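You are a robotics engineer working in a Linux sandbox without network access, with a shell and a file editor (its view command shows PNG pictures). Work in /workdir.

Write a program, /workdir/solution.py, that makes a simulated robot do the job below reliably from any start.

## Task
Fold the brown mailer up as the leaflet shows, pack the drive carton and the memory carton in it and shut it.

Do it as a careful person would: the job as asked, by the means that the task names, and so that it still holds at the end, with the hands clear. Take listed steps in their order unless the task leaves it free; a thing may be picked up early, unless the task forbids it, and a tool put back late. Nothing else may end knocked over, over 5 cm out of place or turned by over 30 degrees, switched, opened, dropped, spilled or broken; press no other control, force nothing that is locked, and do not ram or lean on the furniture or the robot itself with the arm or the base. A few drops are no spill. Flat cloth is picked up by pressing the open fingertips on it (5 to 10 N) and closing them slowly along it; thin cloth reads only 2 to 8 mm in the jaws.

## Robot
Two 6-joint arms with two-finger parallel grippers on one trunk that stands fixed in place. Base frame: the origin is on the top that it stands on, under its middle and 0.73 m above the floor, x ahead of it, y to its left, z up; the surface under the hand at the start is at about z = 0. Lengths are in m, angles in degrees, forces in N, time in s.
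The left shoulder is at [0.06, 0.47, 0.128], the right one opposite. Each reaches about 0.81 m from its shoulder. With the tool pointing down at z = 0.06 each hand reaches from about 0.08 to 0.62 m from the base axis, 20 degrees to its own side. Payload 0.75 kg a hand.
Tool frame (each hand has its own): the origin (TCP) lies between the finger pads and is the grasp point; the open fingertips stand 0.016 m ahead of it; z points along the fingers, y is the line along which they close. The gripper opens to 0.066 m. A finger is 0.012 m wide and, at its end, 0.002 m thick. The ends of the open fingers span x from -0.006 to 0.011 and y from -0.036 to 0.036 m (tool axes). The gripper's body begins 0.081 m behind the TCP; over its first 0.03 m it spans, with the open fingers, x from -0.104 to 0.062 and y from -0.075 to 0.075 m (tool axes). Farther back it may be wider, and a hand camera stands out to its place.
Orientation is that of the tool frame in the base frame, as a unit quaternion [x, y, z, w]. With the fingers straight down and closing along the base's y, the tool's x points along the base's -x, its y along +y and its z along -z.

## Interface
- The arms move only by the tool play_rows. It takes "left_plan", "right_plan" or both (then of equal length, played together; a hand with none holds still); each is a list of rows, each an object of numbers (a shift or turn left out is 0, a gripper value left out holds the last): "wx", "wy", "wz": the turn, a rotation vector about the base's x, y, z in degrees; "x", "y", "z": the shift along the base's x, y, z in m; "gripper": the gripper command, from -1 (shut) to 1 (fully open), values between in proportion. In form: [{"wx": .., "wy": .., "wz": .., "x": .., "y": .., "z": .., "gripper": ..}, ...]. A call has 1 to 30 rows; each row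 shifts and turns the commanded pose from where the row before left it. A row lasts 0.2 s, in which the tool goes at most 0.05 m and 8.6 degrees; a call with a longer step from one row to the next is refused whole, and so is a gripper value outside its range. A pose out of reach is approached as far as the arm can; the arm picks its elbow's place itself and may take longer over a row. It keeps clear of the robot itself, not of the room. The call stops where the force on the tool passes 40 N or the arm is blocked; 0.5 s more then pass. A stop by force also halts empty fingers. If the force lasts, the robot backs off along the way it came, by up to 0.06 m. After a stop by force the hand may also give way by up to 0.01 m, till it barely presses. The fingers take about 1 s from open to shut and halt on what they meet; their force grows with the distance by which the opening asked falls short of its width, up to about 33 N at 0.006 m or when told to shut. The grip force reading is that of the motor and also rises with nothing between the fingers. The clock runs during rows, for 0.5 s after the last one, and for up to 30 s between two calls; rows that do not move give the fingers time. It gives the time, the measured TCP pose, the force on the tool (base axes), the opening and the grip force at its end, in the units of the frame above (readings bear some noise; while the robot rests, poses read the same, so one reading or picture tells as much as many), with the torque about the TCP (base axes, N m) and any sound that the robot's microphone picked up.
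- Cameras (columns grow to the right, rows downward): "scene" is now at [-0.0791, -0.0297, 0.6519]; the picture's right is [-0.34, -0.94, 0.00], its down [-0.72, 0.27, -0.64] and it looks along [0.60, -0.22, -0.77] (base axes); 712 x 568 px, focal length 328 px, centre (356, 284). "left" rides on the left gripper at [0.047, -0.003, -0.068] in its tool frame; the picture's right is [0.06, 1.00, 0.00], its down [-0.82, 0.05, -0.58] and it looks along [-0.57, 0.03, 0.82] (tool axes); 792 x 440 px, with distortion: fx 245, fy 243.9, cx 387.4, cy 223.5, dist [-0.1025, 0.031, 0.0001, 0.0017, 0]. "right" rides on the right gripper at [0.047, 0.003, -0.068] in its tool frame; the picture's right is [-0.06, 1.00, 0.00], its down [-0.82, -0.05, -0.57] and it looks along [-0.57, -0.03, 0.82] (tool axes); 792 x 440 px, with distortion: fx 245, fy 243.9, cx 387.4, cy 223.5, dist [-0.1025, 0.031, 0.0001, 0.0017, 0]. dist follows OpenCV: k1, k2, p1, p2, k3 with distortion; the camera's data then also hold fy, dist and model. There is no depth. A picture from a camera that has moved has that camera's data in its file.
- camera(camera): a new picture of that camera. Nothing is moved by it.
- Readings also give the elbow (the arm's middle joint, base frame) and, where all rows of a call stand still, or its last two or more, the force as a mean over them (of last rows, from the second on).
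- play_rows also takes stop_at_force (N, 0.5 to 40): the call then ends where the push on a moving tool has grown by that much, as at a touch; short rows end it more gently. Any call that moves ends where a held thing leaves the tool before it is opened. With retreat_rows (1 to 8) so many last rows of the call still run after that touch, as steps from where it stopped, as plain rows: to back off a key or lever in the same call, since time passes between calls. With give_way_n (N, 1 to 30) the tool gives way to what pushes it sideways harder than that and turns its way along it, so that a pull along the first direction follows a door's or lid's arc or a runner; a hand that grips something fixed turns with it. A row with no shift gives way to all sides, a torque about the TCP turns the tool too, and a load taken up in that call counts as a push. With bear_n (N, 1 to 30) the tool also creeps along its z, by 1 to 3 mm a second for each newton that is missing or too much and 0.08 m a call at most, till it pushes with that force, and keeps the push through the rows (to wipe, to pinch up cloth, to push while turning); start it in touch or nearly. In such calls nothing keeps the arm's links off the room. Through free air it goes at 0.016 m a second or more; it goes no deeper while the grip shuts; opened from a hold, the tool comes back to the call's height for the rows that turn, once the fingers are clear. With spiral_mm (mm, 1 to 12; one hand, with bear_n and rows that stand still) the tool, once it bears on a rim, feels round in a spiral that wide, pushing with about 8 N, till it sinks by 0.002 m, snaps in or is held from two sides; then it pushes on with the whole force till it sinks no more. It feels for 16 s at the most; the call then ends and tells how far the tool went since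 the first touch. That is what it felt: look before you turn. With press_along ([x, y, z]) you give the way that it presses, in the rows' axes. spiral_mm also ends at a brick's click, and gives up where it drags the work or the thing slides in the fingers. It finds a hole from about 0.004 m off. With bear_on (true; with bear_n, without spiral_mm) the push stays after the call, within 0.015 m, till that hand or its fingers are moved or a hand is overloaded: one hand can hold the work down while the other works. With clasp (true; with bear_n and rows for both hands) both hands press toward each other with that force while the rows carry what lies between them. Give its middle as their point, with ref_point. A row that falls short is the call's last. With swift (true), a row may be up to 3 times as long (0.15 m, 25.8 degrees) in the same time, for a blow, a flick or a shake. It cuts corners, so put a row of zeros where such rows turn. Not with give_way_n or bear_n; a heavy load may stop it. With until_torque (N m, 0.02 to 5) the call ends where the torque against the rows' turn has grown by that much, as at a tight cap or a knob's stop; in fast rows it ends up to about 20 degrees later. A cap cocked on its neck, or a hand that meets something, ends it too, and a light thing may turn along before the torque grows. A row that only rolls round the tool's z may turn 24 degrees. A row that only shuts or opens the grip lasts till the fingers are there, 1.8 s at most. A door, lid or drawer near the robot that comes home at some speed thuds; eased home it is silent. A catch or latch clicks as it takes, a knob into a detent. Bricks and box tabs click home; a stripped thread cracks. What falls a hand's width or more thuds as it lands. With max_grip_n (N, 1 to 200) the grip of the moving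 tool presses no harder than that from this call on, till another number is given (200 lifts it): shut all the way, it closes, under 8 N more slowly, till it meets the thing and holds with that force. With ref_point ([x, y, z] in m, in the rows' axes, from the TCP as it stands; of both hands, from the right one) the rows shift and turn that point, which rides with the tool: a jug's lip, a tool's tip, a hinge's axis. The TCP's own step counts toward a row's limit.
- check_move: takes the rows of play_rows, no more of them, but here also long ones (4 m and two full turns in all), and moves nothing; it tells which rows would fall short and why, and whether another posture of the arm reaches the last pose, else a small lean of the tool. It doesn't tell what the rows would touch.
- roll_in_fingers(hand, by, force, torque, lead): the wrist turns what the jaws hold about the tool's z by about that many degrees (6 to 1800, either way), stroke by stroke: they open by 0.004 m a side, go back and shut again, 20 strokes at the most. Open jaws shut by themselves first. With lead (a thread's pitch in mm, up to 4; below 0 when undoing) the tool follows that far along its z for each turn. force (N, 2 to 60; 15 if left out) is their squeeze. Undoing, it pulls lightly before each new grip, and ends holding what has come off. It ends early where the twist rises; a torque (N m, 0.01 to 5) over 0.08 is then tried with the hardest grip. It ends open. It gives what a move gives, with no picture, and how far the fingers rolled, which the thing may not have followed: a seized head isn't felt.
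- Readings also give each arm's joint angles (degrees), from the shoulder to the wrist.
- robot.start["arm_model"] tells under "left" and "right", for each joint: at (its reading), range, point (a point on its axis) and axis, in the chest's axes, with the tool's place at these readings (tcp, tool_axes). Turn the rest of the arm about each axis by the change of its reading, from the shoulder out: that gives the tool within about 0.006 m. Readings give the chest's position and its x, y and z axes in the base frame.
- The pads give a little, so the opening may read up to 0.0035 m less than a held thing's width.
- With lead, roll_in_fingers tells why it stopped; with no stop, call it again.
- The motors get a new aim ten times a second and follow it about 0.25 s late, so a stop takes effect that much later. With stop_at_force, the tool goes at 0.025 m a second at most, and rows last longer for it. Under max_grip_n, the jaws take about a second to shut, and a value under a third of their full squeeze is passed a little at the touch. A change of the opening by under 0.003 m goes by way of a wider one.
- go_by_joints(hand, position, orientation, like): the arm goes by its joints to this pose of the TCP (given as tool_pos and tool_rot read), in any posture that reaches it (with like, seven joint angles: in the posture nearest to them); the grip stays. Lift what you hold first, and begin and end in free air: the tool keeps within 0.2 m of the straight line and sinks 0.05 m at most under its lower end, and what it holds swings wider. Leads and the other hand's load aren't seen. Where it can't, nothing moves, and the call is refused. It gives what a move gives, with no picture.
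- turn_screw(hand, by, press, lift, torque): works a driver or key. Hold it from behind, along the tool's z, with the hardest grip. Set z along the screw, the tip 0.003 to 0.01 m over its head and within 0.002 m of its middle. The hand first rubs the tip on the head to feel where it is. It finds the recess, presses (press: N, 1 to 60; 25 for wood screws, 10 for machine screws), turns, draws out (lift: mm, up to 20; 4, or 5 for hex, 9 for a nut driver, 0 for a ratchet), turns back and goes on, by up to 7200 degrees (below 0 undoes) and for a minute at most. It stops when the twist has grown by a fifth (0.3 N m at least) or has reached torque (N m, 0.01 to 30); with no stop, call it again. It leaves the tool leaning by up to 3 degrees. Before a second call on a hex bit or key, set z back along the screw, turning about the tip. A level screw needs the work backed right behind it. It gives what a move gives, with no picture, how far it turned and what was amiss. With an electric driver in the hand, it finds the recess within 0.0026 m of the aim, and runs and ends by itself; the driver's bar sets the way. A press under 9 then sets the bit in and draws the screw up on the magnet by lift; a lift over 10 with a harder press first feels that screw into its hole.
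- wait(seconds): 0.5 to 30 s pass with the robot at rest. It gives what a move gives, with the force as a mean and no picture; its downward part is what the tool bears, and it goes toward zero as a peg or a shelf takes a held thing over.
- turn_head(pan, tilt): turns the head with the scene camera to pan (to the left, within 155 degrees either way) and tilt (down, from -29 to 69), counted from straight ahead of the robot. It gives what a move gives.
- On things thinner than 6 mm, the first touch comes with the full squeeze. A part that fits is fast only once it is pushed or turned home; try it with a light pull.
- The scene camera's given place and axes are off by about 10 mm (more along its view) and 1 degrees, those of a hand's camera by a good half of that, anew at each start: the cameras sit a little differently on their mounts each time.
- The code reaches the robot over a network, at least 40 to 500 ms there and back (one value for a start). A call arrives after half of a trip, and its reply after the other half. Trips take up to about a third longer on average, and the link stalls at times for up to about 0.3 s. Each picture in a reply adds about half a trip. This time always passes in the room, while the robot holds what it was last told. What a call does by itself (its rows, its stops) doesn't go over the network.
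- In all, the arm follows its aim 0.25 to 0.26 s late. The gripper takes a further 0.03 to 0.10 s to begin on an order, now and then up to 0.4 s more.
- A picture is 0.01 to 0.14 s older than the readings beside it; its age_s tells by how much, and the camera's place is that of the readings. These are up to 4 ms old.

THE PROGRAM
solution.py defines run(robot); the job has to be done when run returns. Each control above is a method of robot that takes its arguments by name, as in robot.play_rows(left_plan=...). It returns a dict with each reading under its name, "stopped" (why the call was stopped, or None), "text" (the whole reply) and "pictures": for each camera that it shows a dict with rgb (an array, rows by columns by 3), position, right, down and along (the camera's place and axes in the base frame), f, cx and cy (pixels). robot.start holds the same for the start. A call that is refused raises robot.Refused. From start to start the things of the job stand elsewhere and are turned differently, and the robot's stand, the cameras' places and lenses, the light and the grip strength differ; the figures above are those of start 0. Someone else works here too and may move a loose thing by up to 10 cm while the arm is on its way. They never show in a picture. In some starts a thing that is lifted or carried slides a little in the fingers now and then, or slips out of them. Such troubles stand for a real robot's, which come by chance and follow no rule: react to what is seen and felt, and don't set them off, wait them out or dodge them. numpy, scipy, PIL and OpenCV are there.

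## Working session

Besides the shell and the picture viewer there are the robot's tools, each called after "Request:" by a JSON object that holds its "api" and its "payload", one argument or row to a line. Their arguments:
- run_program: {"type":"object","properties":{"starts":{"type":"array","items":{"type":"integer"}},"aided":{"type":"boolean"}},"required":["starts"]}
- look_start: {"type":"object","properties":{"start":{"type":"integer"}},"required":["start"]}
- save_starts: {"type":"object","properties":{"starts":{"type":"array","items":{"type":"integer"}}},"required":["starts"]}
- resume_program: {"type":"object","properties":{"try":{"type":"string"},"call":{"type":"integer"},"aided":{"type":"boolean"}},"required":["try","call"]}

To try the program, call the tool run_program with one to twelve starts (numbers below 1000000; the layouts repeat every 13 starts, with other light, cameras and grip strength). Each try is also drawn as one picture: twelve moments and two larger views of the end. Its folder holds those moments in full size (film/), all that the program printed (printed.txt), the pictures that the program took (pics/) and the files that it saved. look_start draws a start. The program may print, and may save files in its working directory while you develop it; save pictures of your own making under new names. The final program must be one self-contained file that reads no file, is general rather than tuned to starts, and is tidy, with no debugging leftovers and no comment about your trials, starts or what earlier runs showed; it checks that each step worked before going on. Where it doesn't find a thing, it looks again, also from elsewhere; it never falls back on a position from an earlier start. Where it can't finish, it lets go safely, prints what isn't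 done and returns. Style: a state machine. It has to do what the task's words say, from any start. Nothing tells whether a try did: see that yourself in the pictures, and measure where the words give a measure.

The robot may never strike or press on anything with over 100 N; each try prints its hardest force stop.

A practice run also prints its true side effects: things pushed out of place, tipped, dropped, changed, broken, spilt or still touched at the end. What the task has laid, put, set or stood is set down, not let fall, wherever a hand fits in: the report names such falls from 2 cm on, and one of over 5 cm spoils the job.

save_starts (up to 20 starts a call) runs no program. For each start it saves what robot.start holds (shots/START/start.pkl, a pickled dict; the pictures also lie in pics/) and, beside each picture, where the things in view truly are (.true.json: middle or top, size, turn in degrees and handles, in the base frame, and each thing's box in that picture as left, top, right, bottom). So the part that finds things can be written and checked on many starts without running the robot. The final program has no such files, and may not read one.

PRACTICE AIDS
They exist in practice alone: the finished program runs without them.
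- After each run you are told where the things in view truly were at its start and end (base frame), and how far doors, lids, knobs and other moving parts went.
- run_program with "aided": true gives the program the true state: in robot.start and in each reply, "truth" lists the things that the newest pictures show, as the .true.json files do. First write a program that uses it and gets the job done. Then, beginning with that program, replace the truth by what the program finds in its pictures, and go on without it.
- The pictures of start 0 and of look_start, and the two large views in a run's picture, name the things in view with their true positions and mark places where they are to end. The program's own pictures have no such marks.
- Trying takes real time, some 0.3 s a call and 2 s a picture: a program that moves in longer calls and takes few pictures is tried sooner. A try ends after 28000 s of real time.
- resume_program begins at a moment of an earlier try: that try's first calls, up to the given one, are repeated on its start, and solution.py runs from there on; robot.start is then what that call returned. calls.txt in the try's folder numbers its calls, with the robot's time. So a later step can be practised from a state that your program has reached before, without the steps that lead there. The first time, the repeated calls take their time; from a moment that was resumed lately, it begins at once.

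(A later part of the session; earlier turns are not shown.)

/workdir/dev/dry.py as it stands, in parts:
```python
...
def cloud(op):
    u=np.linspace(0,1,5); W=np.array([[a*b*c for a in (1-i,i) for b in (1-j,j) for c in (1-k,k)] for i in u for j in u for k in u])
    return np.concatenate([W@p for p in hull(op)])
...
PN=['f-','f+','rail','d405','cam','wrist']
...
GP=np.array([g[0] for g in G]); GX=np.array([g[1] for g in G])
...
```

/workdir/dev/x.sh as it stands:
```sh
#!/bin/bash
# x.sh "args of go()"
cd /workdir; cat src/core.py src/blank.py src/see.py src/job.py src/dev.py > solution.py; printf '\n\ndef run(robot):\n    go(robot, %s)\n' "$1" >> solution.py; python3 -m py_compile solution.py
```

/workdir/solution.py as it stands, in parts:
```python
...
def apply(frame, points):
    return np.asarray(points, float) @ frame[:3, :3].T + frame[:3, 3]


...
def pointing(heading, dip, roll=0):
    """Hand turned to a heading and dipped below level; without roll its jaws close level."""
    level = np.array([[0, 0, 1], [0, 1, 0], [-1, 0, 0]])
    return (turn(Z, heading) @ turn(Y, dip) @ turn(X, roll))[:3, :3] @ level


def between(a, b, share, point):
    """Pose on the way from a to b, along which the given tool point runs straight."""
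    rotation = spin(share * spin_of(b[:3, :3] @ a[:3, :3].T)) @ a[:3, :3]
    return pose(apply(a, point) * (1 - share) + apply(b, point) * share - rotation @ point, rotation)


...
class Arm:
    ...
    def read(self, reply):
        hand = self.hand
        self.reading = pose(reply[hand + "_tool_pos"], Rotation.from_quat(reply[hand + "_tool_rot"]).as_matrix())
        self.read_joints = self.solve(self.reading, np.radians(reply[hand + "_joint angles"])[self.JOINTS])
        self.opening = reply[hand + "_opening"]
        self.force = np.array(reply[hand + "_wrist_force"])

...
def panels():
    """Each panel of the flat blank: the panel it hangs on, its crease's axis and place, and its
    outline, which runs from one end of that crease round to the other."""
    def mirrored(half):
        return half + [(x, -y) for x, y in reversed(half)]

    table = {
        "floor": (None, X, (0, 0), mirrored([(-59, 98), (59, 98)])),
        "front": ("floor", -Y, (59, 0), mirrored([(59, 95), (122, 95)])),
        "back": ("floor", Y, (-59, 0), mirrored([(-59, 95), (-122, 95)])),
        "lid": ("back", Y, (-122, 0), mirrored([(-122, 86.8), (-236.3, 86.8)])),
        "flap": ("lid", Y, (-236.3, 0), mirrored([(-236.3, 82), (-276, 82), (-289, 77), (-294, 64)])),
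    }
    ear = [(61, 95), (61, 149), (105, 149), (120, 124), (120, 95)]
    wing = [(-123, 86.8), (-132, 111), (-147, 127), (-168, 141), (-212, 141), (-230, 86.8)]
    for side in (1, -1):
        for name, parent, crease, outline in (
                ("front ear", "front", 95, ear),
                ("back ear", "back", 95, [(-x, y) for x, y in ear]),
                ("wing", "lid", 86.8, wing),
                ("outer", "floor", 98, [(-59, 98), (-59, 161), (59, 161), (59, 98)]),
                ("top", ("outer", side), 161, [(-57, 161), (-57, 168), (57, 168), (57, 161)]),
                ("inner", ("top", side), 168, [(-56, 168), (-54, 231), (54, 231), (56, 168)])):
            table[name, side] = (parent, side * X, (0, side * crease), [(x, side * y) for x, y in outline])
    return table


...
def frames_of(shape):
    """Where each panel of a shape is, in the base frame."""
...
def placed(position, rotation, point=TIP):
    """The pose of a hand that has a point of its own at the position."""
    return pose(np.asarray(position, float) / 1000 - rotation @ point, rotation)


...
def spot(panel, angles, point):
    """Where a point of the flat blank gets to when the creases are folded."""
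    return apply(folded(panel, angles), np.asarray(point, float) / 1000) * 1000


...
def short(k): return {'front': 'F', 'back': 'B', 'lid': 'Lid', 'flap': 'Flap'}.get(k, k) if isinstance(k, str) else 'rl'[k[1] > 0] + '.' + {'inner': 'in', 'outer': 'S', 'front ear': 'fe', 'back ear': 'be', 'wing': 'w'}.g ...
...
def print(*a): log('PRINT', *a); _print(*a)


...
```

```bash
cd /workdir && sed -n 266,312p src/see.py; cat dev/dry.py; dev/x.sh ""; GAP=.015 python3 dev/dry.py 2>&1 | tail -30
```

```text
            yield np.argwhere(patches == counts.argmax())[:, ::-1] + 0.0


def fit_carton(view, carton, pixels):
    """How far (mm) the outline of a patch is from that of a carton lying flat, and that carton's x, y and yaw."""
    top, eye = SHELF + carton.height / 1000, view.camera[:3, 3]
    points = view.on_level(pixels, top) * 1000
    ways = np.transpose(cos_sin(np.arange(0, 360, 7.5)))
    inner = (np.abs(pixels - np.divide(view.rgb.shape[1::-1], 2)) < np.divide(view.rgb.shape[1::-1], 2) - 3).all(1)
    ways = ways[inner[(points @ ways.T).argmax(0)]]         # where the picture's border does not cut the outline
    reach = (points @ ways.T).max(0)
    corners = np.array([(x, y, 0) for x in (-0.5, 0.5) for y in (-0.5, 0.5)]) * [carton.length, carton.width, 0]

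    def misses(place):
        upper = apply(turn(Z, place[2]), corners)[:, :2] + place[:2]
        lower = upper + (1000 * eye[:2] - upper) * (top - SHELF) / (eye[2] - SHELF)
        return (np.r_[upper, lower] @ ways.T).max(0) - reach

    if len(ways) < 24:
        return np.inf, None
    middle, size, yaw = cv2.minAreaRect(np.float32(points))
    fit = least_squares(misses, (*middle, yaw + 90 * (size[1] > size[0])), loss="soft_l1")
    return np.abs(fit.fun).mean(), fit.x


def find_carton(view, carton):
    """The frame of a carton's foot, x along it; None if the view does not show it lying flat."""
    misfit, place = min((fit_carton(view, carton, pixels) for pixels in carton_patches(view, carton)),
                        key=lambda fit: fit[0], default=(np.inf, None))
    if misfit > 2 + 2500 * view.camera[2, 3] / view.picture["f"]:
        return None
    return pose(SHELF * Z) @ on_table(*place[:2] / 1000, place[2])


def nudge(values, shift, degrees):
    """A small move, from six values that count so many mm and degrees."""
    return pose(values[:3] * shift / 1000, spin(np.radians(values[3:6] * degrees)))


def fingertip_corners(views):
    """Pixels of the two corners of each open fingertip."""
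    light = np.median([view.rgb.max(2) for view in views], 0).astype(np.float32)
    light = cv2.resize(light, None, fx=4, fy=4)[400:1040, 800:2340]
    dark = np.uint8(light < np.mean(np.percentile(light, [10, 70])))
    fingers = sorted(cv2.findContours(dark, cv2.RETR_EXTERNAL, cv2.CHAIN_APPROX_NONE)[0], key=cv2.contourArea)[-2:]
    if len(fingers) < 2:
        raise Failed("the fingertips do not show in the hand's pictures")
#!/usr/bin/env python3
"""dry run of solution.py on a perfect robot: reach, wrist singularity, hand clearance"""
import sys,os,pickle,glob,numpy as np
from scipy.spatial.transform import Rotation as Rot
os.makedirs('/tmp/dry',exist_ok=True); os.chdir('/tmp/dry'); sys.path.insert(0,'/workdir')
import solution as S
def hull(op):
    h=op/2
    parts=[]
    for s in (-1,1):
        parts.append(np.array([(x,s*y,z) for z,xs,ys in ((.016,(-.003,.009),(h,h+.002)),(-.06,(-.028,.028),(h,h+.034))) for x in xs for y in ys]))
    box=lambda xs,ys,zs: np.array([(x,y,z) for x in xs for y in ys for z in zs])
    parts+=[box((-.02,.02),(-.075,.075),(-.072,-.108)),np.array([(x,y,z) for z,xs in ((-.08,(-.104,-.07)),(-.135,(-.135,-.07))) for x in xs for y in (-.023,.023)]),box((.03,.062),(-.012,.012),(-.06,-.09)),box((-.035,.035),(-.035,.035),(-.108,-.26))]
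    return parts
def cloud(op):
    u=np.linspace(0,1,5); W=np.array([[a*b*c for a in (1-i,i) for b in (1-j,j) for c in (1-k,k)] for i in u for j in u for k in u])
    return np.concatenate([W@p for p in hull(op)])
from scipy.spatial import cKDTree
PN=['f-','f+','rail','d405','cam','wrist']
import cv2
G=[(i,(x/1e3,y/1e3,.0015)) for i,p in enumerate(S.PANELS.values()) for x in range(-294,123,5) for y in range(-230,231,5) if cv2.pointPolygonTest(np.float32(p[3]),(x,y),False)>=0]
GP=np.array([g[0] for g in G]); GX=np.array([g[1] for g in G])
class Dry:
    Refused=RuntimeError
    def __init__(s): s.start=pickle.load(open('/workdir/shots/8/start.pkl','rb')); s.rig=None
    def __getattr__(s,n): return lambda **a: dict(text='',stopped=None,pictures={a.get('camera'):None})
def call(self,name,**a):
    self.n+=1
    if name=='play_rows':
        rows={h:a.get(h+'_plan') for h in S.HANDS}; n=max(len(r or []) for r in rows.values()); pitch={}; extra=set(); Fr=S.frames_of(self.job.shape); tree=cKDTree(np.einsum('nij,nj->ni',Fr[GP,:3,:3],GX)+Fr[GP,:3,3]); gap=1; low={}; elb={}
        for h in S.HANDS:
            arm=self.arms[h]
            if not hasattr(arm,'sim'): arm.sim=arm.reading.copy()
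        for i in range(n):
            C={}
            for h in S.HANDS:
                arm=self.arms[h]
                if rows[h]:
                    r=rows[h][i]; g=lambda *k: np.array([r.get(x,0.) for x in k])
                    arm.sim=S.pose(arm.sim[:3,3]+g('x','y','z'),S.spin(np.radians(g('wx','wy','wz')))@arm.sim[:3,:3])
                    if 'gripper' in r: arm.opening=(r['gripper']+1)/2*.066
                    arm.read_joints=arm.solve(arm.sim,arm.read_joints); arm.reading=arm.chain(arm.read_joints)[0]
                    pitch[h]=min(pitch.get(h,999),abs(np.degrees(arm.read_joints[4])))
                q=arm.read_joints; ey=abs(S.apply(S.turn(arm.axes[0],np.degrees(q[0]-arm.zero[0]),arm.points[0])@S.turn(arm.axes[1],np.degrees(q[1]-arm.zero[1]),arm.points[1]),arm.points[2])[1])*1e3
                if rows[h]: elb[h]=max(elb.get(h,0),ey)
                C[h]=S.apply(arm.tool,cloud(arm.opening)); low[h]=min(low.get(h,1),C[h][250:,2].min())
            if self.job.holder: self.arms[self.job.holder].force=np.array([0,0,1.2*self.job.sink])
            for h in S.HANDS:
                if rows[h]:
                    dp=(np.hypot(C[h][:,0],C[h][:,1])-.03).min()
                    if dp<.025: extra.add('%s post %.0f'%(h,dp*1e3))
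                    if self.job.state in ('fold_ears','raise_side','roll_inner','press_tabs','fetch','stow','fold_wings','turn_box','grip_flap','tuck_flap','press_lid','grip_front') and h!=self.job.holder or S.where().startswith('park'):
                        d,j=tree.query(C[h][250:]); k=d.argmin()
                        if d[k]<.007: extra.add('%s.%s/%s'%(h[0],PN[2+k//125],S.short(list(S.PANELS)[GP[j[k]]])))
            d,j=cKDTree(C['left']).query(C['right']); k=d.argmin()
            if d[k]<gap: gap=d[k]; who='L.%s/R.%s row %d/%d'%(PN[j[k]//125],PN[k//125],i,n)
        w=sorted(extra)
        for h in pitch:
            arm=self.arms[h]; q=np.degrees(arm.read_joints); m=np.minimum(q-np.degrees(arm.range[:,0]),np.degrees(arm.range[:,1])-q)
            if elb[h]>497: w.append('%s elbow %.0f'%(h,elb[h]))
            if pitch[h]<14: w.append('%s pitch %.0f'%(h,pitch[h]))
            if m.min()<5 or q[2]>165: w.append('%s limit %s'%(h,q.round()))
            if low[h]<.012: w.append('%s body low %.0f'%(h,low[h]*1e3))
        if gap<float(os.environ.get('GAP',.02)): w.append('gap %.0f %s'%(gap*1e3,who))
        if w: S.log(self.n,'WARN',S.where(),*w)
    return dict(text='',stopped=None,pictures={a.get('camera'):None})
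S.DevRig.call=call; S.Arm.FRICTION=S.Arm.FRICTION*0; S.require=lambda c,p:None
LAY=dict(x=331,y=2,yaw=-7.7) if len(sys.argv)<3 else dict(zip(('x','y','yaw'),map(float,sys.argv[2:5])))
S.Eyes.view=lambda s,n: type('V',(),{})(); S.Eyes.register=lambda *a:0; S.Eyes.calibrate=lambda s,v,b:dict(LAY); S.hunt_shape=lambda *a:[dict(LAY)]; S.agreement=lambda *a:1
S.find_carton=lambda v,c,*a: S.on_table(*{'d':(.315,-.391),'m':(.216,-.375)}['dm'[c.hue<100]],81); S.Job.in_box=lambda s,c,p: s.state=='stow'; S.Job.is_loaded=lambda s: s.load is not None
S.brown_cover=lambda v,s,e:-abs(s[e]-80); S.DevJob.save=lambda s:None
_l=S.DevJob.load.__func__
def load(cls,*a):
    g=_l(cls,*a)
    for arm in g.arms.values(): arm.command=arm.reading; arm.lag=arm.lag*0; arm.aim=arm.joints
    return g
S.DevJob.load=classmethod(load)
S.run(Dry()); print(open('log.txt').read() if sys.argv[1:2]==['v'] else ''.join(l for l in open('log.txt') if 'WARN' in l or 'PRINT' in l) or 'ok')
5 WARN survey+17 left elbow 501 right elbow 501
11 WARN survey+19 left elbow 501 right elbow 501
37 WARN grip_front+8 l.cam/l.fe
38 WARN grip_front+9 l.cam/l.fe
39 WARN grip_front+11 l.cam/l.fe
42 WARN raise_back+7 right body low 10
76 WARN seat_tabs+6 gap 3 L.d405/R.wrist row 7/11
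77 WARN seat_tabs+8 gap 8 L.d405/R.wrist row 0/8
82 WARN hand_over+7 left elbow 523
85 WARN push_ear+15 l.rail/l.fe
108 WARN seat_tabs+6 gap 10 L.rail/R.rail row 7/10
112 WARN leave_wall+5 left elbow 502
140 WARN stow+11 r.cam/Lid
141 WARN stow+12 r.cam/Lid
142 WARN stow+14 r.cam/Lid
145 WARN fetch+11 right elbow 526
146 WARN fetch+11 right elbow 522
147 WARN fetch+21 right elbow 504
150 WARN fetch+27 right elbow 524
151 WARN stow+5 right elbow 518
160 WARN fold_wings+6 left elbow 498 right elbow 503
163 WARN fold_wings+12 gap 8 L.d405/R.d405 row 6/25
164 WARN fold_wings+14 gap 14 L.rail/R.rail row 5/15
177 WARN tuck_flap+4 right post 17 right post 18 right post 23
178 WARN tuck_flap+4 right post 13 right post 16 right post 17 right post 18 right post 23
182 WARN tuck_flap+12 r.rail/Flap r.rail/Lid
183 WARN tuck_flap+13 r.rail/Flap
185 WARN tuck_flap+15 r.rail/Flap
PRINT The mailer is folded, packed and shut.
```

```bash
cd /workdir && cat dev/wingc.py | head -50; python3 dev/dry.py v | sed -n 80,100p; cat dev/lg.sh
```

```text
import sys,numpy as np,cv2
sys.path.insert(0,'/workdir'); import os; os.chdir('/tmp/dry')
import solution as S
from scipy.spatial import cKDTree
src=open('/workdir/dev/dry.py').read(); exec(src[src.index('def hull'):src.index('class Dry')])
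def scan(finger,tip,angles,B=84,more=''):
    shape=dict(x=0,y=0,yaw=0,back=B); Fr=S.frames_of(shape); names=list(S.PANELS); 
    P=np.einsum('nij,nj->ni',Fr[GP,:3,:3],GX)+Fr[GP,:3,3]
    for a in angles:
        C=S.apply(S.placed(tip(a,B),finger(a)),cloud(0)); out=[]
        for pan in (('wing',1),'lid'):
            t=cKDTree(P[GP==names.index(pan)]); inv=np.linalg.inv(Fr[names.index(pan)])
            for k in (1,2,3,4):
                c=C[125*k:125*k+125] if k>1 else C[:250]; d,j=t.query(c); i=d.argmin()
                if d[i]<.02: out.append('%s/%s d%.0f %s n%.0f..%.0f'%(PN[k],S.short(pan),d[i]*1e3,(c[i]*1e3).round().astype(int),*(S.apply(inv,c)[:,2]*1e3)[[S.apply(inv,c)[:,2].argmin(),S.apply(inv,c)[:,2].argmax()]]))
        print(a,np.round(tip(a,B)).astype(int),*out)
tip=lambda a,B:S.spot(('back ear',1),{'back':B,('back ear',1):a},(-96,133,-3))
if __name__=='__main__':
    scan(lambda a:S.pointing(-100-25*np.clip(a/90,0,1),42,-90),tip,(-25,0,15,30,45,60,75,90,105,120,140,155))
66 mv raise_side+13 R[  35 -175   70] e[0 0 0] F[-1  0  0] o0.0 [ 40   6 110  40  53 -85]
66 == roll_inner clock 0
67 mv roll_inner+6 R[  -2 -192   42] e[0 0 0] F[-1  0  0] o49.2 [  58    4  142 -149   28  161]
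68 mv roll_inner+10 R[  -2 -121   74] e[0 0 0] F[-1  0  0] o49.6 [  69   12  137 -148   40  162]
69 mv roll_inner+12 L[43 45 36] e[0 0 0] r[0 0 0] F[15  0  3] o0.0 [  75   19  133 -124   69   70]
70 mv roll_inner+13 R[ -5 -77  59] e[0 0 0] F[-1  0  0] o50.8 [  78   23  121 -114   47  145]
71 mv roll_inner+15 R[-12 -82  30] e[0 0 0] F[-1  0  0] o36.3 [ 78  27 110 -93  51 131]
72 mv roll_inner+17 R[-18 -89  12] e[0 0 0] F[-1  0  0] o23.0 [ 77  33  98 -77  61 124]
73 WARN roll_inner+18 gap 16 L.d405/R.rail row 7/8
73 mv roll_inner+18 R[-18 -95  32] e[0 0 0] F[-1  0  0] o10.5/0 [ 80  32 101 -77  62 126]
74 WARN seat_tabs+3 gap 16 L.d405/R.rail row 0/5
74 mv seat_tabs+3 R[-18 -95  32] e[0 0 0] F[-1  0  0] o0.0 [ 80  32 101 -77  62 126]
75 WARN seat_tabs+4 gap 16 L.d405/R.rail row 0/5
75 mv seat_tabs+4 R[-18 -95  32] e[0 0 0] F[-1  0  0] o0.0 [ 80  32 101 -77  62 126]
76 WARN seat_tabs+6 gap 3 L.d405/R.wrist row 7/11
76 mv seat_tabs+6 R[-18 -99  33] e[0 0 0] F[-1  0  0] o0.0 [ 80  40  85 -63  79 124]
77 WARN seat_tabs+8 gap 8 L.d405/R.wrist row 0/8
77 mv seat_tabs+8 R[-18 -95  32] e[0 0 0] F[-1  0  0] o20.0 [ 80  32 101 -77  62 126]
77 == hand_over clock 0
78 WARN hand_over+2 gap 19 L.d405/R.rail row 0/2
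78 mv hand_over+2 R[-10 -95  14] e[0 0 0] F[-1  0  0] o24.0 [ 77  31 100 -75  60 122]
#!/bin/bash
# lg.sh [regex] [run prefix]
r=${2:-$(ls /workdir/runs | tail -1 | cut -c1-3)}
for d in /workdir/runs/${r}*; do echo "#### $(basename $d)"; grep -E "${1:-.}" $d/log.txt | sed -E 's/  */ /g; s/\[ /[/g'; grep -A22 Traceback $d/printed.txt | tail -8; done
```

```bash
cd /workdir && cat > dev/earc.py <<'EOF'
import sys,numpy as np,cv2
sys.path.insert(0,'/workdir'); import os; os.chdir('/tmp/dry')
import solution as S
from scipy.spatial import cKDTree
src=open('/workdir/dev/dry.py').read(); exec(src[src.index('def hull'):src.index('class Dry')])
def scan(poses,fe,B=84,F=85):
    shape={'x':0,'y':0,'yaw':0,'back':B,'front':F,('front ear',1):fe}; Fr=S.frames_of(shape); names=list(S.PANELS)
    P=np.einsum('nij,nj->ni',Fr[GP,:3,:3],GX)+Fr[GP,:3,3]
    for i,(a,b) in enumerate(zip(poses,poses[1:])):
      for s in (0,.25,.5,.75):
        T=S.between(a,b,s,S.TIP); C=S.apply(T,cloud(0)); out=[]
        for pan in (('wing',1),'lid',('front ear',1),'front',('outer',1),('inner',1)):
            t=cKDTree(P[GP==names.index(pan)])
            for k in (1,2,3,4):
                c=C[125*k:125*k+125] if k>1 else C[:250]; d,j=t.query(c); m=d.argmin()
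                if d[m]<.018: out.append('%s/%s d%.0f %s'%(PN[k],S.short(pan),d[m]*1e3,(c[m]*1e3).round().astype(int)))
        print(i,s,(S.apply(T,S.TIP)*1e3).round().astype(int),*out)
tip=lambda a,B=84:S.spot(('back ear',1),{'back':B,('back ear',1):a},(-96,133,-3))
def fin(a,dip=34,sw=25): return S.pointing(-100-sw*np.clip(a/90,0,1),dip,-90)
for fe in (0,20,46):
  print('fe',fe)
  scan([S.placed(tip(a),fin(a)) for a in (60,90,120,155,100)]+[S.placed((-25,170,50),fin(0))]*2,fe)
EOF
python3 dev/earc.py; grep -h "look hand_over" runs/099*/log.txt | cut -c1-200 | head; grep -h "l.fe=" runs/099_start59/log.txt | cut -c1-220
```

```text
fe 0
0 0 [-32 118  42]
0 0.25 [-31 113  42]
0 0.5 [-29 109  42]
0 0.75 [-27 104  42]
1 0 [-25  99  42]
1 0.25 [-26  95  42]
1 0.5 [-26  90  42]
1 0.75 [-27  85  42]
2 0 [-28  80  42] rail/l.fe d16 [ 57 161  29]
2 0.25 [-32  76  42] rail/l.fe d14 [ 53 156  29]
2 0.5 [-35  71  41] rail/l.fe d14 [ 49 152  28]
2 0.75 [-39  67  41] rail/l.fe d15 [ 50 154  33] d405/F d16 [ 74 101  75]
3 0 [-43  62  40] cam/l.w d15 [-59 142  93] rail/l.fe d16 [ 50 156  37] d405/l.fe d18 [70 96 75] d405/F d13 [70 96 75]
3 0.25 [-38  70  41] rail/l.fe d16 [ 46 151  28]
3 0.5 [-34  78  41] rail/l.fe d17 [ 51 159  28]
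3 0.75 [-29  85  42]
4 0 [-25  93  42] f+/l.fe d18 [ 48 142  57]
4 0.25 [-25 112  44]
4 0.5 [-25 131  46]
4 0.75 [-25 151  48]
5 0 [-25 170  50]
5 0.25 [-25 170  50]
5 0.5 [-25 170  50]
5 0.75 [-25 170  50]
fe 20
0 0 [-32 118  42]
0 0.25 [-31 113  42]
0 0.5 [-29 109  42]
0 0.75 [-27 104  42] f+/l.fe d16 [ 44 156  56]
1 0 [-25  99  42] f+/l.fe d10 [ 47 149  57]
1 0.25 [-26  95  42] f+/l.fe d7 [ 47 144  57]
1 0.5 [-26  90  42] f+/l.fe d7 [ 46 139  56] rail/l.fe d15 [ 46 153  60]
1 0.75 [-27  85  42] f+/l.fe d5 [ 45 134  56] rail/l.fe d12 [ 46 149  60]
2 0 [-28  80  42] f+/l.fe d7 [ 45 129  56] rail/l.fe d10 [ 45 144  60]
2 0.25 [-32  76  42] f+/l.fe d11 [ 41 125  56] rail/l.fe d11 [ 41 139  60]
2 0.5 [-35  71  41] f+/l.fe d16 [ 37 121  55] rail/l.fe d11 [ 49 152  28]
2 0.75 [-39  67  41] rail/l.fe d6 [ 46 148  28] d405/F d16 [ 74 101  75]
3 0 [-43  62  40] cam/l.w d15 [-59 142  93] rail/l.fe d4 [ 42 143  27] d405/l.fe d18 [70 96 75] d405/F d13 [70 96 75]
3 0.25 [-38  70  41] rail/l.fe d9 [ 46 151  28]
3 0.5 [-34  78  41] f+/l.fe d13 [ 39 127  56] rail/l.fe d12 [ 39 141  59]
3 0.75 [-29  85  42] f+/l.fe d7 [ 43 135  56] rail/l.fe d13 [ 43 149  60]
4 0 [-25  93  42] f+/l.fe d7 [ 48 142  57]
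4 0.25 [-25 112  44]
4 0.5 [-25 131  46]
4 0.75 [-25 151  48]
5 0 [-25 170  50]
5 0.25 [-25 170  50]
5 0.5 [-25 170  50]
5 0.75 [-25 170  50]
fe 46
0 0 [-32 118  42]
0 0.25 [-31 113  42]
0 0.5 [-29 109  42]
0 0.75 [-27 104  42] f+/l.fe d12 [ 25 139  58]
1 0 [-25  99  42] f+/l.fe d7 [ 31 136  53]
1 0.25 [-26  95  42] f+/l.fe d3 [ 30 131  53]
1 0.5 [-26  90  42] f+/l.fe d2 [ 29 126  52]
1 0.75 [-27  85  42] f+/l.fe d6 [ 29 121  52]
2 0 [-28  80  42] f+/l.fe d7 [ 42 125  63]
2 0.25 [-32  76  42] f+/l.fe d3 [ 38 121  63]
2 0.5 [-35  71  41] f+/l.fe d2 [ 37 121  55] rail/l.fe d13 [ 37 135  59]
2 0.75 [-39  67  41] f+/l.fe d6 [ 33 116  55] rail/l.fe d8 [ 34 131  59] d405/F d16 [ 74 101  75]
3 0 [-43  62  40] cam/l.w d15 [-59 142  93] f+/l.fe d12 [ 30 112  55] rail/l.fe d7 [ 30 126  59] d405/l.fe d18 [70 96 75] d405/F d13 [70 96 75]
3 0.25 [-38  70  41] f+/l.fe d3 [ 34 119  55] rail/l.fe d11 [ 34 134  59]
3 0.5 [-34  78  41] f+/l.fe d5 [ 36 123  63]
3 0.75 [-29  85  42] f+/l.fe d7 [ 26 122  52]
4 0 [-25  93  42] f+/l.fe d3 [ 31 129  53]
4 0.25 [-25 112  44]
4 0.5 [-25 131  46]
4 0.75 [-25 151  48]
5 0 [-25 170  50]
5 0.25 [-25 170  50]
5 0.5 [-25 170  50]
5 0.75 [-25 170  50]
145 look hand_over+9 fit 1.19 (424 67 y7.4 t91 l1 r0) err [-2  0 -1] [0 0 0] r.top=86/80 r.in=95/100
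147 look hand_over+12 fit 1.18 (318 4 y-0.8 t1 l2 r1) err [ 3  1 -6] [0 0 0]
144 look hand_over+9 fit 1.19 (424 66 y10.7 t90 l1 r1) err [ 0  0 -1] [ 1  0 -1] r.top=83/80 r.in=98/100
146 look hand_over+12 fit 1.25 (317 1 y-1.7 t0 l1 r-0) err [1 0 1] [0 1 0]
140 look hand_over+9 fit 1.19 (415 59 y5.9 t91 l1 r0) err [ 0  0 -1] [-1  0  0] F=88/83 r.top=83/80 r.in=97/100
142 look hand_over+12 fit 1.26 (320 -5 y-1.5 t0 l1 r-0) err [1 0 1] [0 0 0]
143 look hand_over+9 fit 1.16 (427 68 y9.0 t91 l0 r0) err [ 0 -1  0] [0 0 0] F=83/82
145 look hand_over+12 fit 1.22 (318 -1 y-1.1 t1 l1 r-0) err [ 1  0 -2] [0 0 0]
139 look hand_over+9 fit 1.19 (423 64 y7.3 t90 l1 r0) err [ 0 -1 -1] [0 0 0] r.top=81/80 r.in=99/100
141 look hand_over+12 fit 1.28 (308 -1 y0.5 t1 l0 r-0) err [1 0 0] [ 0 -1  0]
43 look lift_ear+19 fit 1.08 (266 67 y17.5 t0 l0 r0) err [ 0 -1  0] [0 0 0] l.fe=22/25
58 look raise_front+23 fit 1.15 (266 66 y17.7 t0 l0 r0) err [0 0 0] [0 0 0] F=42/44 l.fe=45/45
160 look raise_side+14 fit 1.17 (396 3 y2.1 t86 l-1 r-1) err [-1  1 -2] [0 0 1] B=87/86 l.fe=79/87 l.S=41/42
165 look roll_inner+12 fit 1.24 (399 1 y0.4 t89 l-1 r-1) err [-1  1 -2] [0 1 1] l.fe=89/90 l.be=90/90 l.S=89/89
```

Request:
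{"api": "run_program", "payload": {
  "starts": [58,59,64,55,65,66,68,69,70,71],
  "aided": true
}}

```text
start 58: the program ran to its end; ended at 663 s after 317 calls; force stops 0; side effects: none; picture: runs/100_start58/film.png
truly, at the start (base frame, m): brown mailer middle [0.252, 0.035, 0.002], turned 128.0 degrees; drive carton middle [0.238, -0.41, 0.013], turned 0.0 degrees; brown mailer inside top [0.249, 0.033, 0.003], turned 128.0 degrees; memory carton middle [0.238, -0.31, 0.013], turned 0.0 degrees; brown mailer left outer wall middle [0.333, -0.067, 0.002], turned to -0.0 degrees (shut 90.0, open 0.0); brown mailer front wall middle [0.323, 0.091, 0.002], turned to 0.0 degrees (shut 90.0, open 0.0); brown mailer back wall middle [0.181, -0.021, 0.002], turned to -0.0 degrees (shut 90.0, open 0.0); brown mailer left front ear middle [0.398, -0.004, 0.002], turned to -0.0 degrees (shut 90.0, open 0.0); brown mailer left wall top middle [0.355, -0.094, 0.002], turned to 0.0 degrees (shut 90.0, open 0.0); brown mailer left back ear middle [0.258, -0.115, 0.002], turned to 0.0 degrees (shut 90.0, open 0.0); order tray middle [0.238, -0.36, 0.006], turned 0.0 degrees; brown mailer left inner wall middle [0.376, -0.121, 0.002], turned to 0.0 degrees (shut 90.0, open 0.0); brown mailer right outer wall middle [0.172, 0.137, 0.002], turned to -0.0 degrees (shut 90.0, open 0.0); brown mailer lid middle [0.112, -0.077, 0.002], turned to -0.0 degrees (shut 90.0, open 0.0); brown mailer left lid wing middle [0.18, -0.163, 0.002], turned to 0.0 degrees (shut 90.0, open 0.0); brown mailer right front ear middle [0.247, 0.185, 0.002], turned to -0.0 degrees (shut 90.0, open 0.0)
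truly, at the end (base frame, m): brown mailer middle [0.248, 0.0, 0.002], turned 78.0 degrees; order tray middle [0.238, -0.36, 0.006], turned 0.0 degrees; brown mailer right wall top middle [0.268, 0.093, 0.065], turned to 80.3 degrees (shut 90.0, open 0.0); brown mailer left wall top middle [0.227, -0.093, 0.065], turned to 81.8 degrees (shut 90.0, open 0.0); brown mailer right outer wall middle [0.269, 0.096, 0.033], turned to 89.6 degrees (shut 90.0, open 0.0); brown mailer left front ear middle [0.263, -0.1, 0.035], turned to 89.8 degrees (shut 90.0, open 0.0); brown mailer right inner wall middle [0.268, 0.089, 0.035], turned to 99.0 degrees (shut 90.0, open 0.0); brown mailer right front ear middle [0.304, 0.085, 0.035], turned to 89.8 degrees (shut 90.0, open 0.0); brown mailer left outer wall middle [0.227, -0.096, 0.033], turned to 89.6 degrees (shut 90.0, open 0.0); brown mailer left inner wall middle [0.228, -0.089, 0.035], turned to 97.5 degrees (shut 90.0, open 0.0); brown mailer lid middle [0.243, 0.001, 0.062], turned to 95.0 degrees (shut 90.0, open 0.0); brown mailer front wall middle [0.309, -0.013, 0.033], turned to 83.3 degrees (shut 90.0, open 0.0); brown mailer tuck flap middle [0.301, -0.012, 0.032], turned to 84.0 degrees (shut 90.0, open 0.0); brown mailer back wall middle [0.189, 0.013, 0.033], turned to 87.3 degrees (shut 90.0, open 0.0)
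truly, parts that move: brown mailer left outer wall turns from 90 (shut) to 0 (open) degrees: -0 at the start, -1 to 90.4 on the way, 89.6 at the end; brown mailer front wall turns from 90 (shut) to 0 (open) degrees: 0 at the start, 0 to 88.6 on the way, 83.3 at the end; brown mailer back wall turns from 90 (shut) to 0 (open) degrees: -0 at the start, -0 to 126.2 on the way, 87.3 at the end; brown mailer left front ear turns from 90 (shut) to 0 (open) degrees: -0 at the start, -1.4 to 165.6 on the way, 89.8 at the end; brown mailer left wall top turns from 90 (shut) to 0 (open) degrees: 0 at the start, 0 to 99.5 on the way, 81.8 at the end; brown mailer left back ear turns from 90 (shut) to 0 (open) degrees: 0 at the start, 0 to 147.5 on the way, 89.5 at the end; brown mailer left inner wall turns from 90 (shut) to 0 (open) degrees: 0 at the start, -0.1 to 110 on the way, 97.5 at the end; brown mailer right outer wall turns from 90 (shut) to 0 (open) degrees: -0 at the start, -7.4 to 90.4 on the way, 89.6 at the end
The mailer is folded, packed and shut.

start 59: the program ran to its end; ended at 646 s after 307 calls; force stops 0; side effects: none; picture: runs/100_start59/film.png
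truly, at the start (base frame, m): brown mailer middle [0.337, 0.013, 0.002], turned 102.0 degrees; drive carton middle [0.237, -0.361, 0.013], turned -138.0 degrees; brown mailer inside top [0.333, 0.012, 0.003], turned 102.0 degrees; memory carton middle [0.305, -0.435, 0.013], turned -138.0 degrees; brown mailer back wall middle [0.248, -0.005, 0.002], turned to -0.0 degrees (shut 90.0, open 0.0); brown mailer right back ear middle [0.225, 0.114, 0.002], turned to 0.0 degrees (shut 90.0, open 0.0); brown mailer right outer wall middle [0.311, 0.14, 0.002], turned to -0.0 degrees (shut 90.0, open 0.0); brown mailer front wall middle [0.425, 0.031, 0.002], turned to 0.0 degrees (shut 90.0, open 0.0); brown mailer left back ear middle [0.274, -0.124, 0.002], turned to 0.0 degrees (shut 90.0, open 0.0); brown mailer lid middle [0.161, -0.023, 0.002], turned to -0.0 degrees (shut 90.0, open 0.0); brown mailer left outer wall middle [0.363, -0.114, 0.002], turned to -0.0 degrees (shut 90.0, open 0.0); brown mailer right wall top middle [0.304, 0.174, 0.002], turned to 0.0 degrees (shut 90.0, open 0.0); brown mailer right lid wing middle [0.138, 0.085, 0.002], turned to 0.0 degrees (shut 90.0, open 0.0); brown mailer right front ear middle [0.4, 0.15, 0.002], turned to -0.0 degrees (shut 90.0, open 0.0); brown mailer left wall top middle [0.37, -0.149, 0.002], turned to 0.0 degrees (shut 90.0, open 0.0); brown mailer left lid wing middle [0.182, -0.131, 0.002], turned to 0.0 degrees (shut 90.0, open 0.0)
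truly, at the end (base frame, m): brown mailer middle [0.248, 0.0, 0.002], turned 77.0 degrees; brown mailer right wall top middle [0.269, 0.093, 0.065], turned to 81.0 degrees (shut 90.0, open 0.0); order tray middle [0.271, -0.398, 0.006], turned -138.0 degrees; brown mailer left wall top middle [0.227, -0.093, 0.065], turned to 81.3 degrees (shut 90.0, open 0.0); brown mailer right outer wall middle [0.269, 0.096, 0.033], turned to 89.6 degrees (shut 90.0, open 0.0); brown mailer right inner wall middle [0.268, 0.089, 0.035], turned to 98.2 degrees (shut 90.0, open 0.0); brown mailer left front ear middle [0.263, -0.101, 0.035], turned to 89.8 degrees (shut 90.0, open 0.0); brown mailer right front ear middle [0.304, 0.085, 0.035], turned to 89.7 degrees (shut 90.0, open 0.0); brown mailer left outer wall middle [0.226, -0.096, 0.033], turned to 89.6 degrees (shut 90.0, open 0.0); brown mailer left inner wall middle [0.228, -0.089, 0.035], turned to 97.9 degrees (shut 90.0, open 0.0); brown mailer lid middle [0.243, 0.001, 0.062], turned to 95.6 degrees (shut 90.0, open 0.0); brown mailer front wall middle [0.309, -0.014, 0.033], turned to 83.4 degrees (shut 90.0, open 0.0); brown mailer tuck flap middle [0.301, -0.012, 0.032], turned to 83.3 degrees (shut 90.0, open 0.0); brown mailer back wall middle [0.189, 0.013, 0.033], turned to 86.7 degrees (shut 90.0, open 0.0)
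truly, parts that move: brown mailer back wall turns from 90 (shut) to 0 (open) degrees: -0 at the start, -0.1 to 127.7 on the way, 86.7 at the end; brown mailer right back ear turns from 90 (shut) to 0 (open) degrees: 0 at the start, 0 to 168.9 on the way, 89.5 at the end; brown mailer right outer wall turns from 90 (shut) to 0 (open) degrees: -0 at the start, -4.7 to 90.5 on the way, 89.6 at the end; brown mailer front wall turns from 90 (shut) to 0 (open) degrees: 0 at the start, -0.1 to 90 on the way, 83.4 at the end; brown mailer left back ear turns from 90 (shut) to 0 (open) degrees: 0 at the start, 0 to 148.5 on the way, 89.5 at the end; brown mailer lid turns from 90 (shut) to 0 (open) degrees: -0 at the start, -4.1 to 95.7 on the way, 95.6 at the end; brown mailer left outer wall turns from 90 (shut) to 0 (open) degrees: -0 at the start, -2.2 to 90.4 on the way, 89.6 at the end; brown mailer right wall top turns from 90 (shut) to 0 (open) degrees: 0 at the start, 0 to 89.3 on the way, 81 at the end
The mailer is folded, packed and shut.

start 64: the program ran to its end; ended at 694 s after 325 calls; force stops 0; side effects: none; picture: runs/100_start64/film.png
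truly, at the start (base frame, m): brown mailer middle [0.215, 0.014, 0.002], turned 103.0 degrees; drive carton middle [0.262, -0.32, 0.013], turned 93.0 degrees; brown mailer inside top [0.211, 0.013, 0.003], turned 103.0 degrees; memory carton middle [0.162, -0.324, 0.013], turned 93.0 degrees; order tray middle [0.212, -0.322, 0.006], turned 93.0 degrees; brown mailer left inner wall middle [0.261, -0.179, 0.002], turned to 0.0 degrees (shut 90.0, open 0.0); brown mailer left wall top middle [0.253, -0.146, 0.002], turned to 0.0 degrees (shut 90.0, open 0.0); brown mailer left outer wall middle [0.245, -0.112, 0.002], turned to -0.0 degrees (shut 90.0, open 0.0); brown mailer left front ear middle [0.33, -0.083, 0.002], turned to -0.0 degrees (shut 90.0, open 0.0); brown mailer left back ear middle [0.156, -0.124, 0.002], turned to 0.0 degrees (shut 90.0, open 0.0); brown mailer left lid wing middle [0.065, -0.134, 0.002], turned to 0.0 degrees (shut 90.0, open 0.0); brown mailer right front ear middle [0.274, 0.153, 0.002], turned to -0.0 degrees (shut 90.0, open 0.0); brown mailer right inner wall middle [0.17, 0.208, 0.002], turned to 0.0 degrees (shut 90.0, open 0.0); brown mailer right wall top middle [0.178, 0.175, 0.002], turned to 0.0 degrees (shut 90.0, open 0.0)
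truly, at the end (base frame, m): brown mailer middle [0.257, 0.002, 0.002], turned 81.0 degrees; order tray middle [0.212, -0.322, 0.006], turned 93.0 degrees; brown mailer right wall top middle [0.272, 0.096, 0.065], turned to 78.4 degrees (shut 90.0, open 0.0); brown mailer left wall top middle [0.242, -0.092, 0.065], turned to 79.8 degrees (shut 90.0, open 0.0); brown mailer right outer wall middle [0.273, 0.099, 0.033], turned to 89.6 degrees (shut 90.0, open 0.0); brown mailer right inner wall middle [0.271, 0.092, 0.035], turned to 100.8 degrees (shut 90.0, open 0.0); brown mailer left front ear middle [0.278, -0.098, 0.035], turned to 89.9 degrees (shut 90.0, open 0.0); brown mailer right front ear middle [0.308, 0.09, 0.035], turned to 89.8 degrees (shut 90.0, open 0.0); brown mailer left outer wall middle [0.241, -0.095, 0.033], turned to 89.6 degrees (shut 90.0, open 0.0); brown mailer left inner wall middle [0.242, -0.088, 0.035], turned to 99.4 degrees (shut 90.0, open 0.0); brown mailer lid middle [0.253, 0.003, 0.062], turned to 94.8 degrees (shut 90.0, open 0.0); brown mailer front wall middle [0.319, -0.008, 0.033], turned to 83.1 degrees (shut 90.0, open 0.0); brown mailer tuck flap middle [0.311, -0.007, 0.032], turned to 84.2 degrees (shut 90.0, open 0.0); brown mailer back wall middle [0.197, 0.012, 0.033], turned to 87.5 degrees (shut 90.0, open 0.0)
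truly, parts that move: brown mailer left inner wall turns from 90 (shut) to 0 (open) degrees: 0 at the start, 0 to 109.1 on the way, 99.4 at the end; brown mailer left wall top turns from 90 (shut) to 0 (open) degrees: 0 at the start, 0 to 98.8 on the way, 79.8 at the end; brown mailer left outer wall turns from 90 (shut) to 0 (open) degrees: -0 at the start, -2.9 to 90.4 on the way, 89.6 at the end; brown mailer left front ear turns from 90 (shut) to 0 (open) degrees: -0 at the start, -2.9 to 164.4 on the way, 89.9 at the end; brown mailer left back ear turns from 90 (shut) to 0 (open) degrees: 0 at the start, 0 to 151.7 on the way, 89.5 at the end; brown mailer left lid wing turns from 90 (shut) to 0 (open) degrees: 0 at the start, -0.5 to 94.9 on the way, 89 at the end; brown mailer right front ear turns from 90 (shut) to 0 (open) degrees: -0 at the start, -0 to 152.6 on the way, 89.8 at the end; brown mailer right inner wall turns from 90 (shut) to 0 (open) degrees: 0 at the start, 0 to 109.6 on the way, 100.8 at the end
fetch: the memory carton is not gripped
The mailer is folded, packed and shut.

start 55: the program ran to its end; ended at 751 s after 305 calls; force stops 0; side effects: none; picture: runs/100_start55/film.png
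truly, at the start (base frame, m): brown mailer middle [0.349, 0.031, 0.002], turned 109.0 degrees; drive carton middle [0.272, -0.437, 0.013], turned 27.0 degrees; brown mailer inside top [0.345, 0.029, 0.003], turned 109.0 degrees; memory carton middle [0.228, -0.347, 0.013], turned 27.0 degrees; order tray middle [0.25, -0.392, 0.006], turned 27.0 degrees; brown mailer left inner wall middle [0.412, -0.158, 0.002], turned to 0.0 degrees (shut 90.0, open 0.0); brown mailer left wall top middle [0.402, -0.126, 0.002], turned to 0.0 degrees (shut 90.0, open 0.0); brown mailer left back ear middle [0.303, -0.113, 0.002], turned to 0.0 degrees (shut 90.0, open 0.0); brown mailer left lid wing middle [0.213, -0.131, 0.002], turned to 0.0 degrees (shut 90.0, open 0.0); brown mailer left outer wall middle [0.39, -0.092, 0.002], turned to -0.0 degrees (shut 90.0, open 0.0); brown mailer right inner wall middle [0.285, 0.219, 0.002], turned to 0.0 degrees (shut 90.0, open 0.0); brown mailer right front ear middle [0.395, 0.174, 0.002], turned to -0.0 degrees (shut 90.0, open 0.0); brown mailer right wall top middle [0.296, 0.187, 0.002], turned to 0.0 degrees (shut 90.0, open 0.0); brown mailer left front ear middle [0.472, -0.056, 0.002], turned to -0.0 degrees (shut 90.0, open 0.0); brown mailer right outer wall middle [0.307, 0.154, 0.002], turned to -0.0 degrees (shut 90.0, open 0.0); brown mailer back wall middle [0.263, 0.002, 0.002], turned to -0.0 degrees (shut 90.0, open 0.0)
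truly, at the end (base frame, m): brown mailer middle [0.26, 0.005, 0.002], turned 79.0 degrees; brown mailer right wall top middle [0.278, 0.098, 0.065], turned to 79.8 degrees (shut 90.0, open 0.0); order tray middle [0.25, -0.392, 0.006], turned 27.0 degrees; brown mailer left wall top middle [0.242, -0.089, 0.065], turned to 80.8 degrees (shut 90.0, open 0.0); brown mailer right outer wall middle [0.278, 0.102, 0.033], turned to 89.6 degrees (shut 90.0, open 0.0); brown mailer right inner wall middle [0.277, 0.095, 0.035], turned to 99.5 degrees (shut 90.0, open 0.0); brown mailer right front ear middle [0.314, 0.091, 0.035], turned to 89.7 degrees (shut 90.0, open 0.0); brown mailer left front ear middle [0.278, -0.095, 0.035], turned to 89.8 degrees (shut 90.0, open 0.0); brown mailer left outer wall middle [0.242, -0.092, 0.033], turned to 89.6 degrees (shut 90.0, open 0.0); brown mailer left inner wall middle [0.243, -0.085, 0.035], turned to 98.4 degrees (shut 90.0, open 0.0); brown mailer lid middle [0.255, 0.006, 0.062], turned to 95.2 degrees (shut 90.0, open 0.0); brown mailer back wall middle [0.2, 0.016, 0.033], turned to 87.0 degrees (shut 90.0, open 0.0); brown mailer front wall middle [0.322, -0.007, 0.033], turned to 83.3 degrees (shut 90.0, open 0.0); brown mailer tuck flap middle [0.313, -0.005, 0.032], turned to 83.7 degrees (shut 90.0, open 0.0)
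truly, parts that move: brown mailer left inner wall turns from 90 (shut) to 0 (open) degrees: 0 at the start, 0 to 110.4 on the way, 98.4 at the end; brown mailer left wall top turns from 90 (shut) to 0 (open) degrees: 0 at the start, 0 to 98.8 on the way, 80.8 at the end; brown mailer left back ear turns from 90 (shut) to 0 (open) degrees: 0 at the start, 0 to 151.4 on the way, 89.5 at the end; brown mailer left lid wing turns from 90 (shut) to 0 (open) degrees: 0 at the start, 0 to 94.3 on the way, 89 at the end; brown mailer left outer wall turns from 90 (shut) to 0 (open) degrees: -0 at the start, -1.5 to 90.4 on the way, 89.6 at the end; brown mailer right inner wall turns from 90 (shut) to 0 (open) degrees: 0 at the start, 0 to 109.8 on the way, 99.5 at the end; brown mailer right front ear turns from 90 (shut) to 0 (open) degrees: -0 at the start, -0 to 151.9 on the way, 89.7 at the end; brown mailer right wall top turns from 90 (shut) to 0 (open) degrees: 0 at the start, 0 to 88.9 on the way, 79.8 at the end
The mailer is folded, packed and shut.

start 65: the program ran to its end; ended at 792 s after 370 calls; force stops 0; side effects: none; picture: runs/100_start65/film.png
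truly, at the start (base frame, m): brown mailer middle [0.326, 0.081, 0.002], turned 98.0 degrees; drive carton middle [0.239, -0.296, 0.013], turned -128.0 degrees; brown mailer inside top [0.322, 0.081, 0.003], turned 98.0 degrees; memory carton middle [0.318, -0.357, 0.013], turned -128.0 degrees; brown mailer front wall middle [0.415, 0.095, 0.002], turned to 0.0 degrees (shut 90.0, open 0.0); brown mailer left outer wall middle [0.344, -0.047, 0.002], turned to -0.0 degrees (shut 90.0, open 0.0); brown mailer left front ear middle [0.431, -0.025, 0.002], turned to -0.0 degrees (shut 90.0, open 0.0); brown mailer back wall middle [0.236, 0.068, 0.002], turned to -0.0 degrees (shut 90.0, open 0.0); brown mailer left wall top middle [0.35, -0.082, 0.002], turned to 0.0 degrees (shut 90.0, open 0.0); brown mailer left back ear middle [0.255, -0.051, 0.002], turned to 0.0 degrees (shut 90.0, open 0.0); brown mailer left inner wall middle [0.355, -0.116, 0.002], turned to 0.0 degrees (shut 90.0, open 0.0); brown mailer right outer wall middle [0.307, 0.21, 0.002], turned to -0.0 degrees (shut 90.0, open 0.0); brown mailer right front ear middle [0.396, 0.214, 0.002], turned to -0.0 degrees (shut 90.0, open 0.0); brown mailer right back ear middle [0.22, 0.188, 0.002], turned to 0.0 degrees (shut 90.0, open 0.0); brown mailer lid middle [0.148, 0.055, 0.002], turned to -0.0 degrees (shut 90.0, open 0.0); brown mailer right wall top middle [0.302, 0.245, 0.002], turned to 0.0 degrees (shut 90.0, open 0.0)
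truly, at the end (base frame, m): brown mailer middle [0.253, 0.008, 0.002], turned 82.0 degrees; order tray middle [0.278, -0.326, 0.006], turned -128.0 degrees; brown mailer right wall top middle [0.266, 0.102, 0.065], turned to 80.2 degrees (shut 90.0, open 0.0); brown mailer right outer wall middle [0.266, 0.105, 0.033], turned to 89.6 degrees (shut 90.0, open 0.0); brown mailer right inner wall middle [0.266, 0.098, 0.035], turned to 99.0 degrees (shut 90.0, open 0.0); brown mailer right front ear middle [0.302, 0.097, 0.035], turned to 89.8 degrees (shut 90.0, open 0.0); brown mailer left wall top middle [0.24, -0.087, 0.065], turned to 80.5 degrees (shut 90.0, open 0.0); brown mailer left front ear middle [0.277, -0.091, 0.035], turned to 89.8 degrees (shut 90.0, open 0.0); brown mailer left outer wall middle [0.24, -0.09, 0.033], turned to 89.6 degrees (shut 90.0, open 0.0); brown mailer left inner wall middle [0.241, -0.083, 0.035], turned to 98.7 degrees (shut 90.0, open 0.0); brown mailer lid middle [0.246, 0.009, 0.062], turned to 97.4 degrees (shut 90.0, open 0.0); brown mailer back wall middle [0.192, 0.016, 0.033], turned to 84.9 degrees (shut 90.0, open 0.0); brown mailer tuck flap middle [0.306, 0.0, 0.032], turned to 81.3 degrees (shut 90.0, open 0.0); brown mailer front wall middle [0.315, -0.001, 0.033], turned to 83.2 degrees (shut 90.0, open 0.0)
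truly, parts that move: brown mailer front wall turns from 90 (shut) to 0 (open) degrees: 0 at the start, 0 to 90.9 on the way, 83.2 at the end; brown mailer left outer wall turns from 90 (shut) to 0 (open) degrees: -0 at the start, -1.4 to 90.4 on the way, 89.6 at the end; brown mailer left front ear turns from 90 (shut) to 0 (open) degrees: -0 at the start, -3.4 to 166.3 on the way, 89.8 at the end; brown mailer back wall turns from 90 (shut) to 0 (open) degrees: -0 at the start, -0.1 to 129.9 on the way, 84.9 at the end; brown mailer left wall top turns from 90 (shut) to 0 (open) degrees: 0 at the start, 0 to 98.9 on the way, 80.5 at the end; brown mailer left back ear turns from 90 (shut) to 0 (open) degrees: 0 at the start, 0 to 149.7 on the way, 89.5 at the end; brown mailer left inner wall turns from 90 (shut) to 0 (open) degrees: 0 at the start, -0.1 to 108.8 on the way, 98.7 at the end; brown mailer right outer wall turns from 90 (shut) to 0 (open) degrees: -0 at the start, -6.1 to 90.5 on the way, 89.6 at the end
tuck_flap: the tuck flap is not behind the front wall
The mailer is folded, packed and shut.

start 66: the program ran to its end; ended at 668 s after 317 calls; force stops 0; side effects: none; picture: runs/100_start66/film.png
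truly, at the start (base frame, m): brown mailer middle [0.221, 0.018, 0.002], turned 58.0 degrees; drive carton middle [0.23, -0.295, 0.013], turned -134.0 degrees; brown mailer inside top [0.218, 0.02, 0.003], turned 58.0 degrees; memory carton middle [0.302, -0.365, 0.013], turned -134.0 degrees; order tray middle [0.266, -0.33, 0.006], turned -134.0 degrees; brown mailer left front ear middle [0.232, -0.132, 0.002], turned to -0.0 degrees (shut 90.0, open 0.0); brown mailer left inner wall middle [0.115, -0.15, 0.002], turned to 0.0 degrees (shut 90.0, open 0.0); brown mailer right inner wall middle [0.327, 0.187, 0.002], turned to 0.0 degrees (shut 90.0, open 0.0); brown mailer left wall top middle [0.133, -0.121, 0.002], turned to 0.0 degrees (shut 90.0, open 0.0); brown mailer left outer wall middle [0.152, -0.092, 0.002], turned to -0.0 degrees (shut 90.0, open 0.0); brown mailer right wall top middle [0.309, 0.158, 0.002], turned to 0.0 degrees (shut 90.0, open 0.0); brown mailer right back ear middle [0.21, 0.168, 0.002], turned to 0.0 degrees (shut 90.0, open 0.0); brown mailer right outer wall middle [0.29, 0.128, 0.002], turned to -0.0 degrees (shut 90.0, open 0.0)
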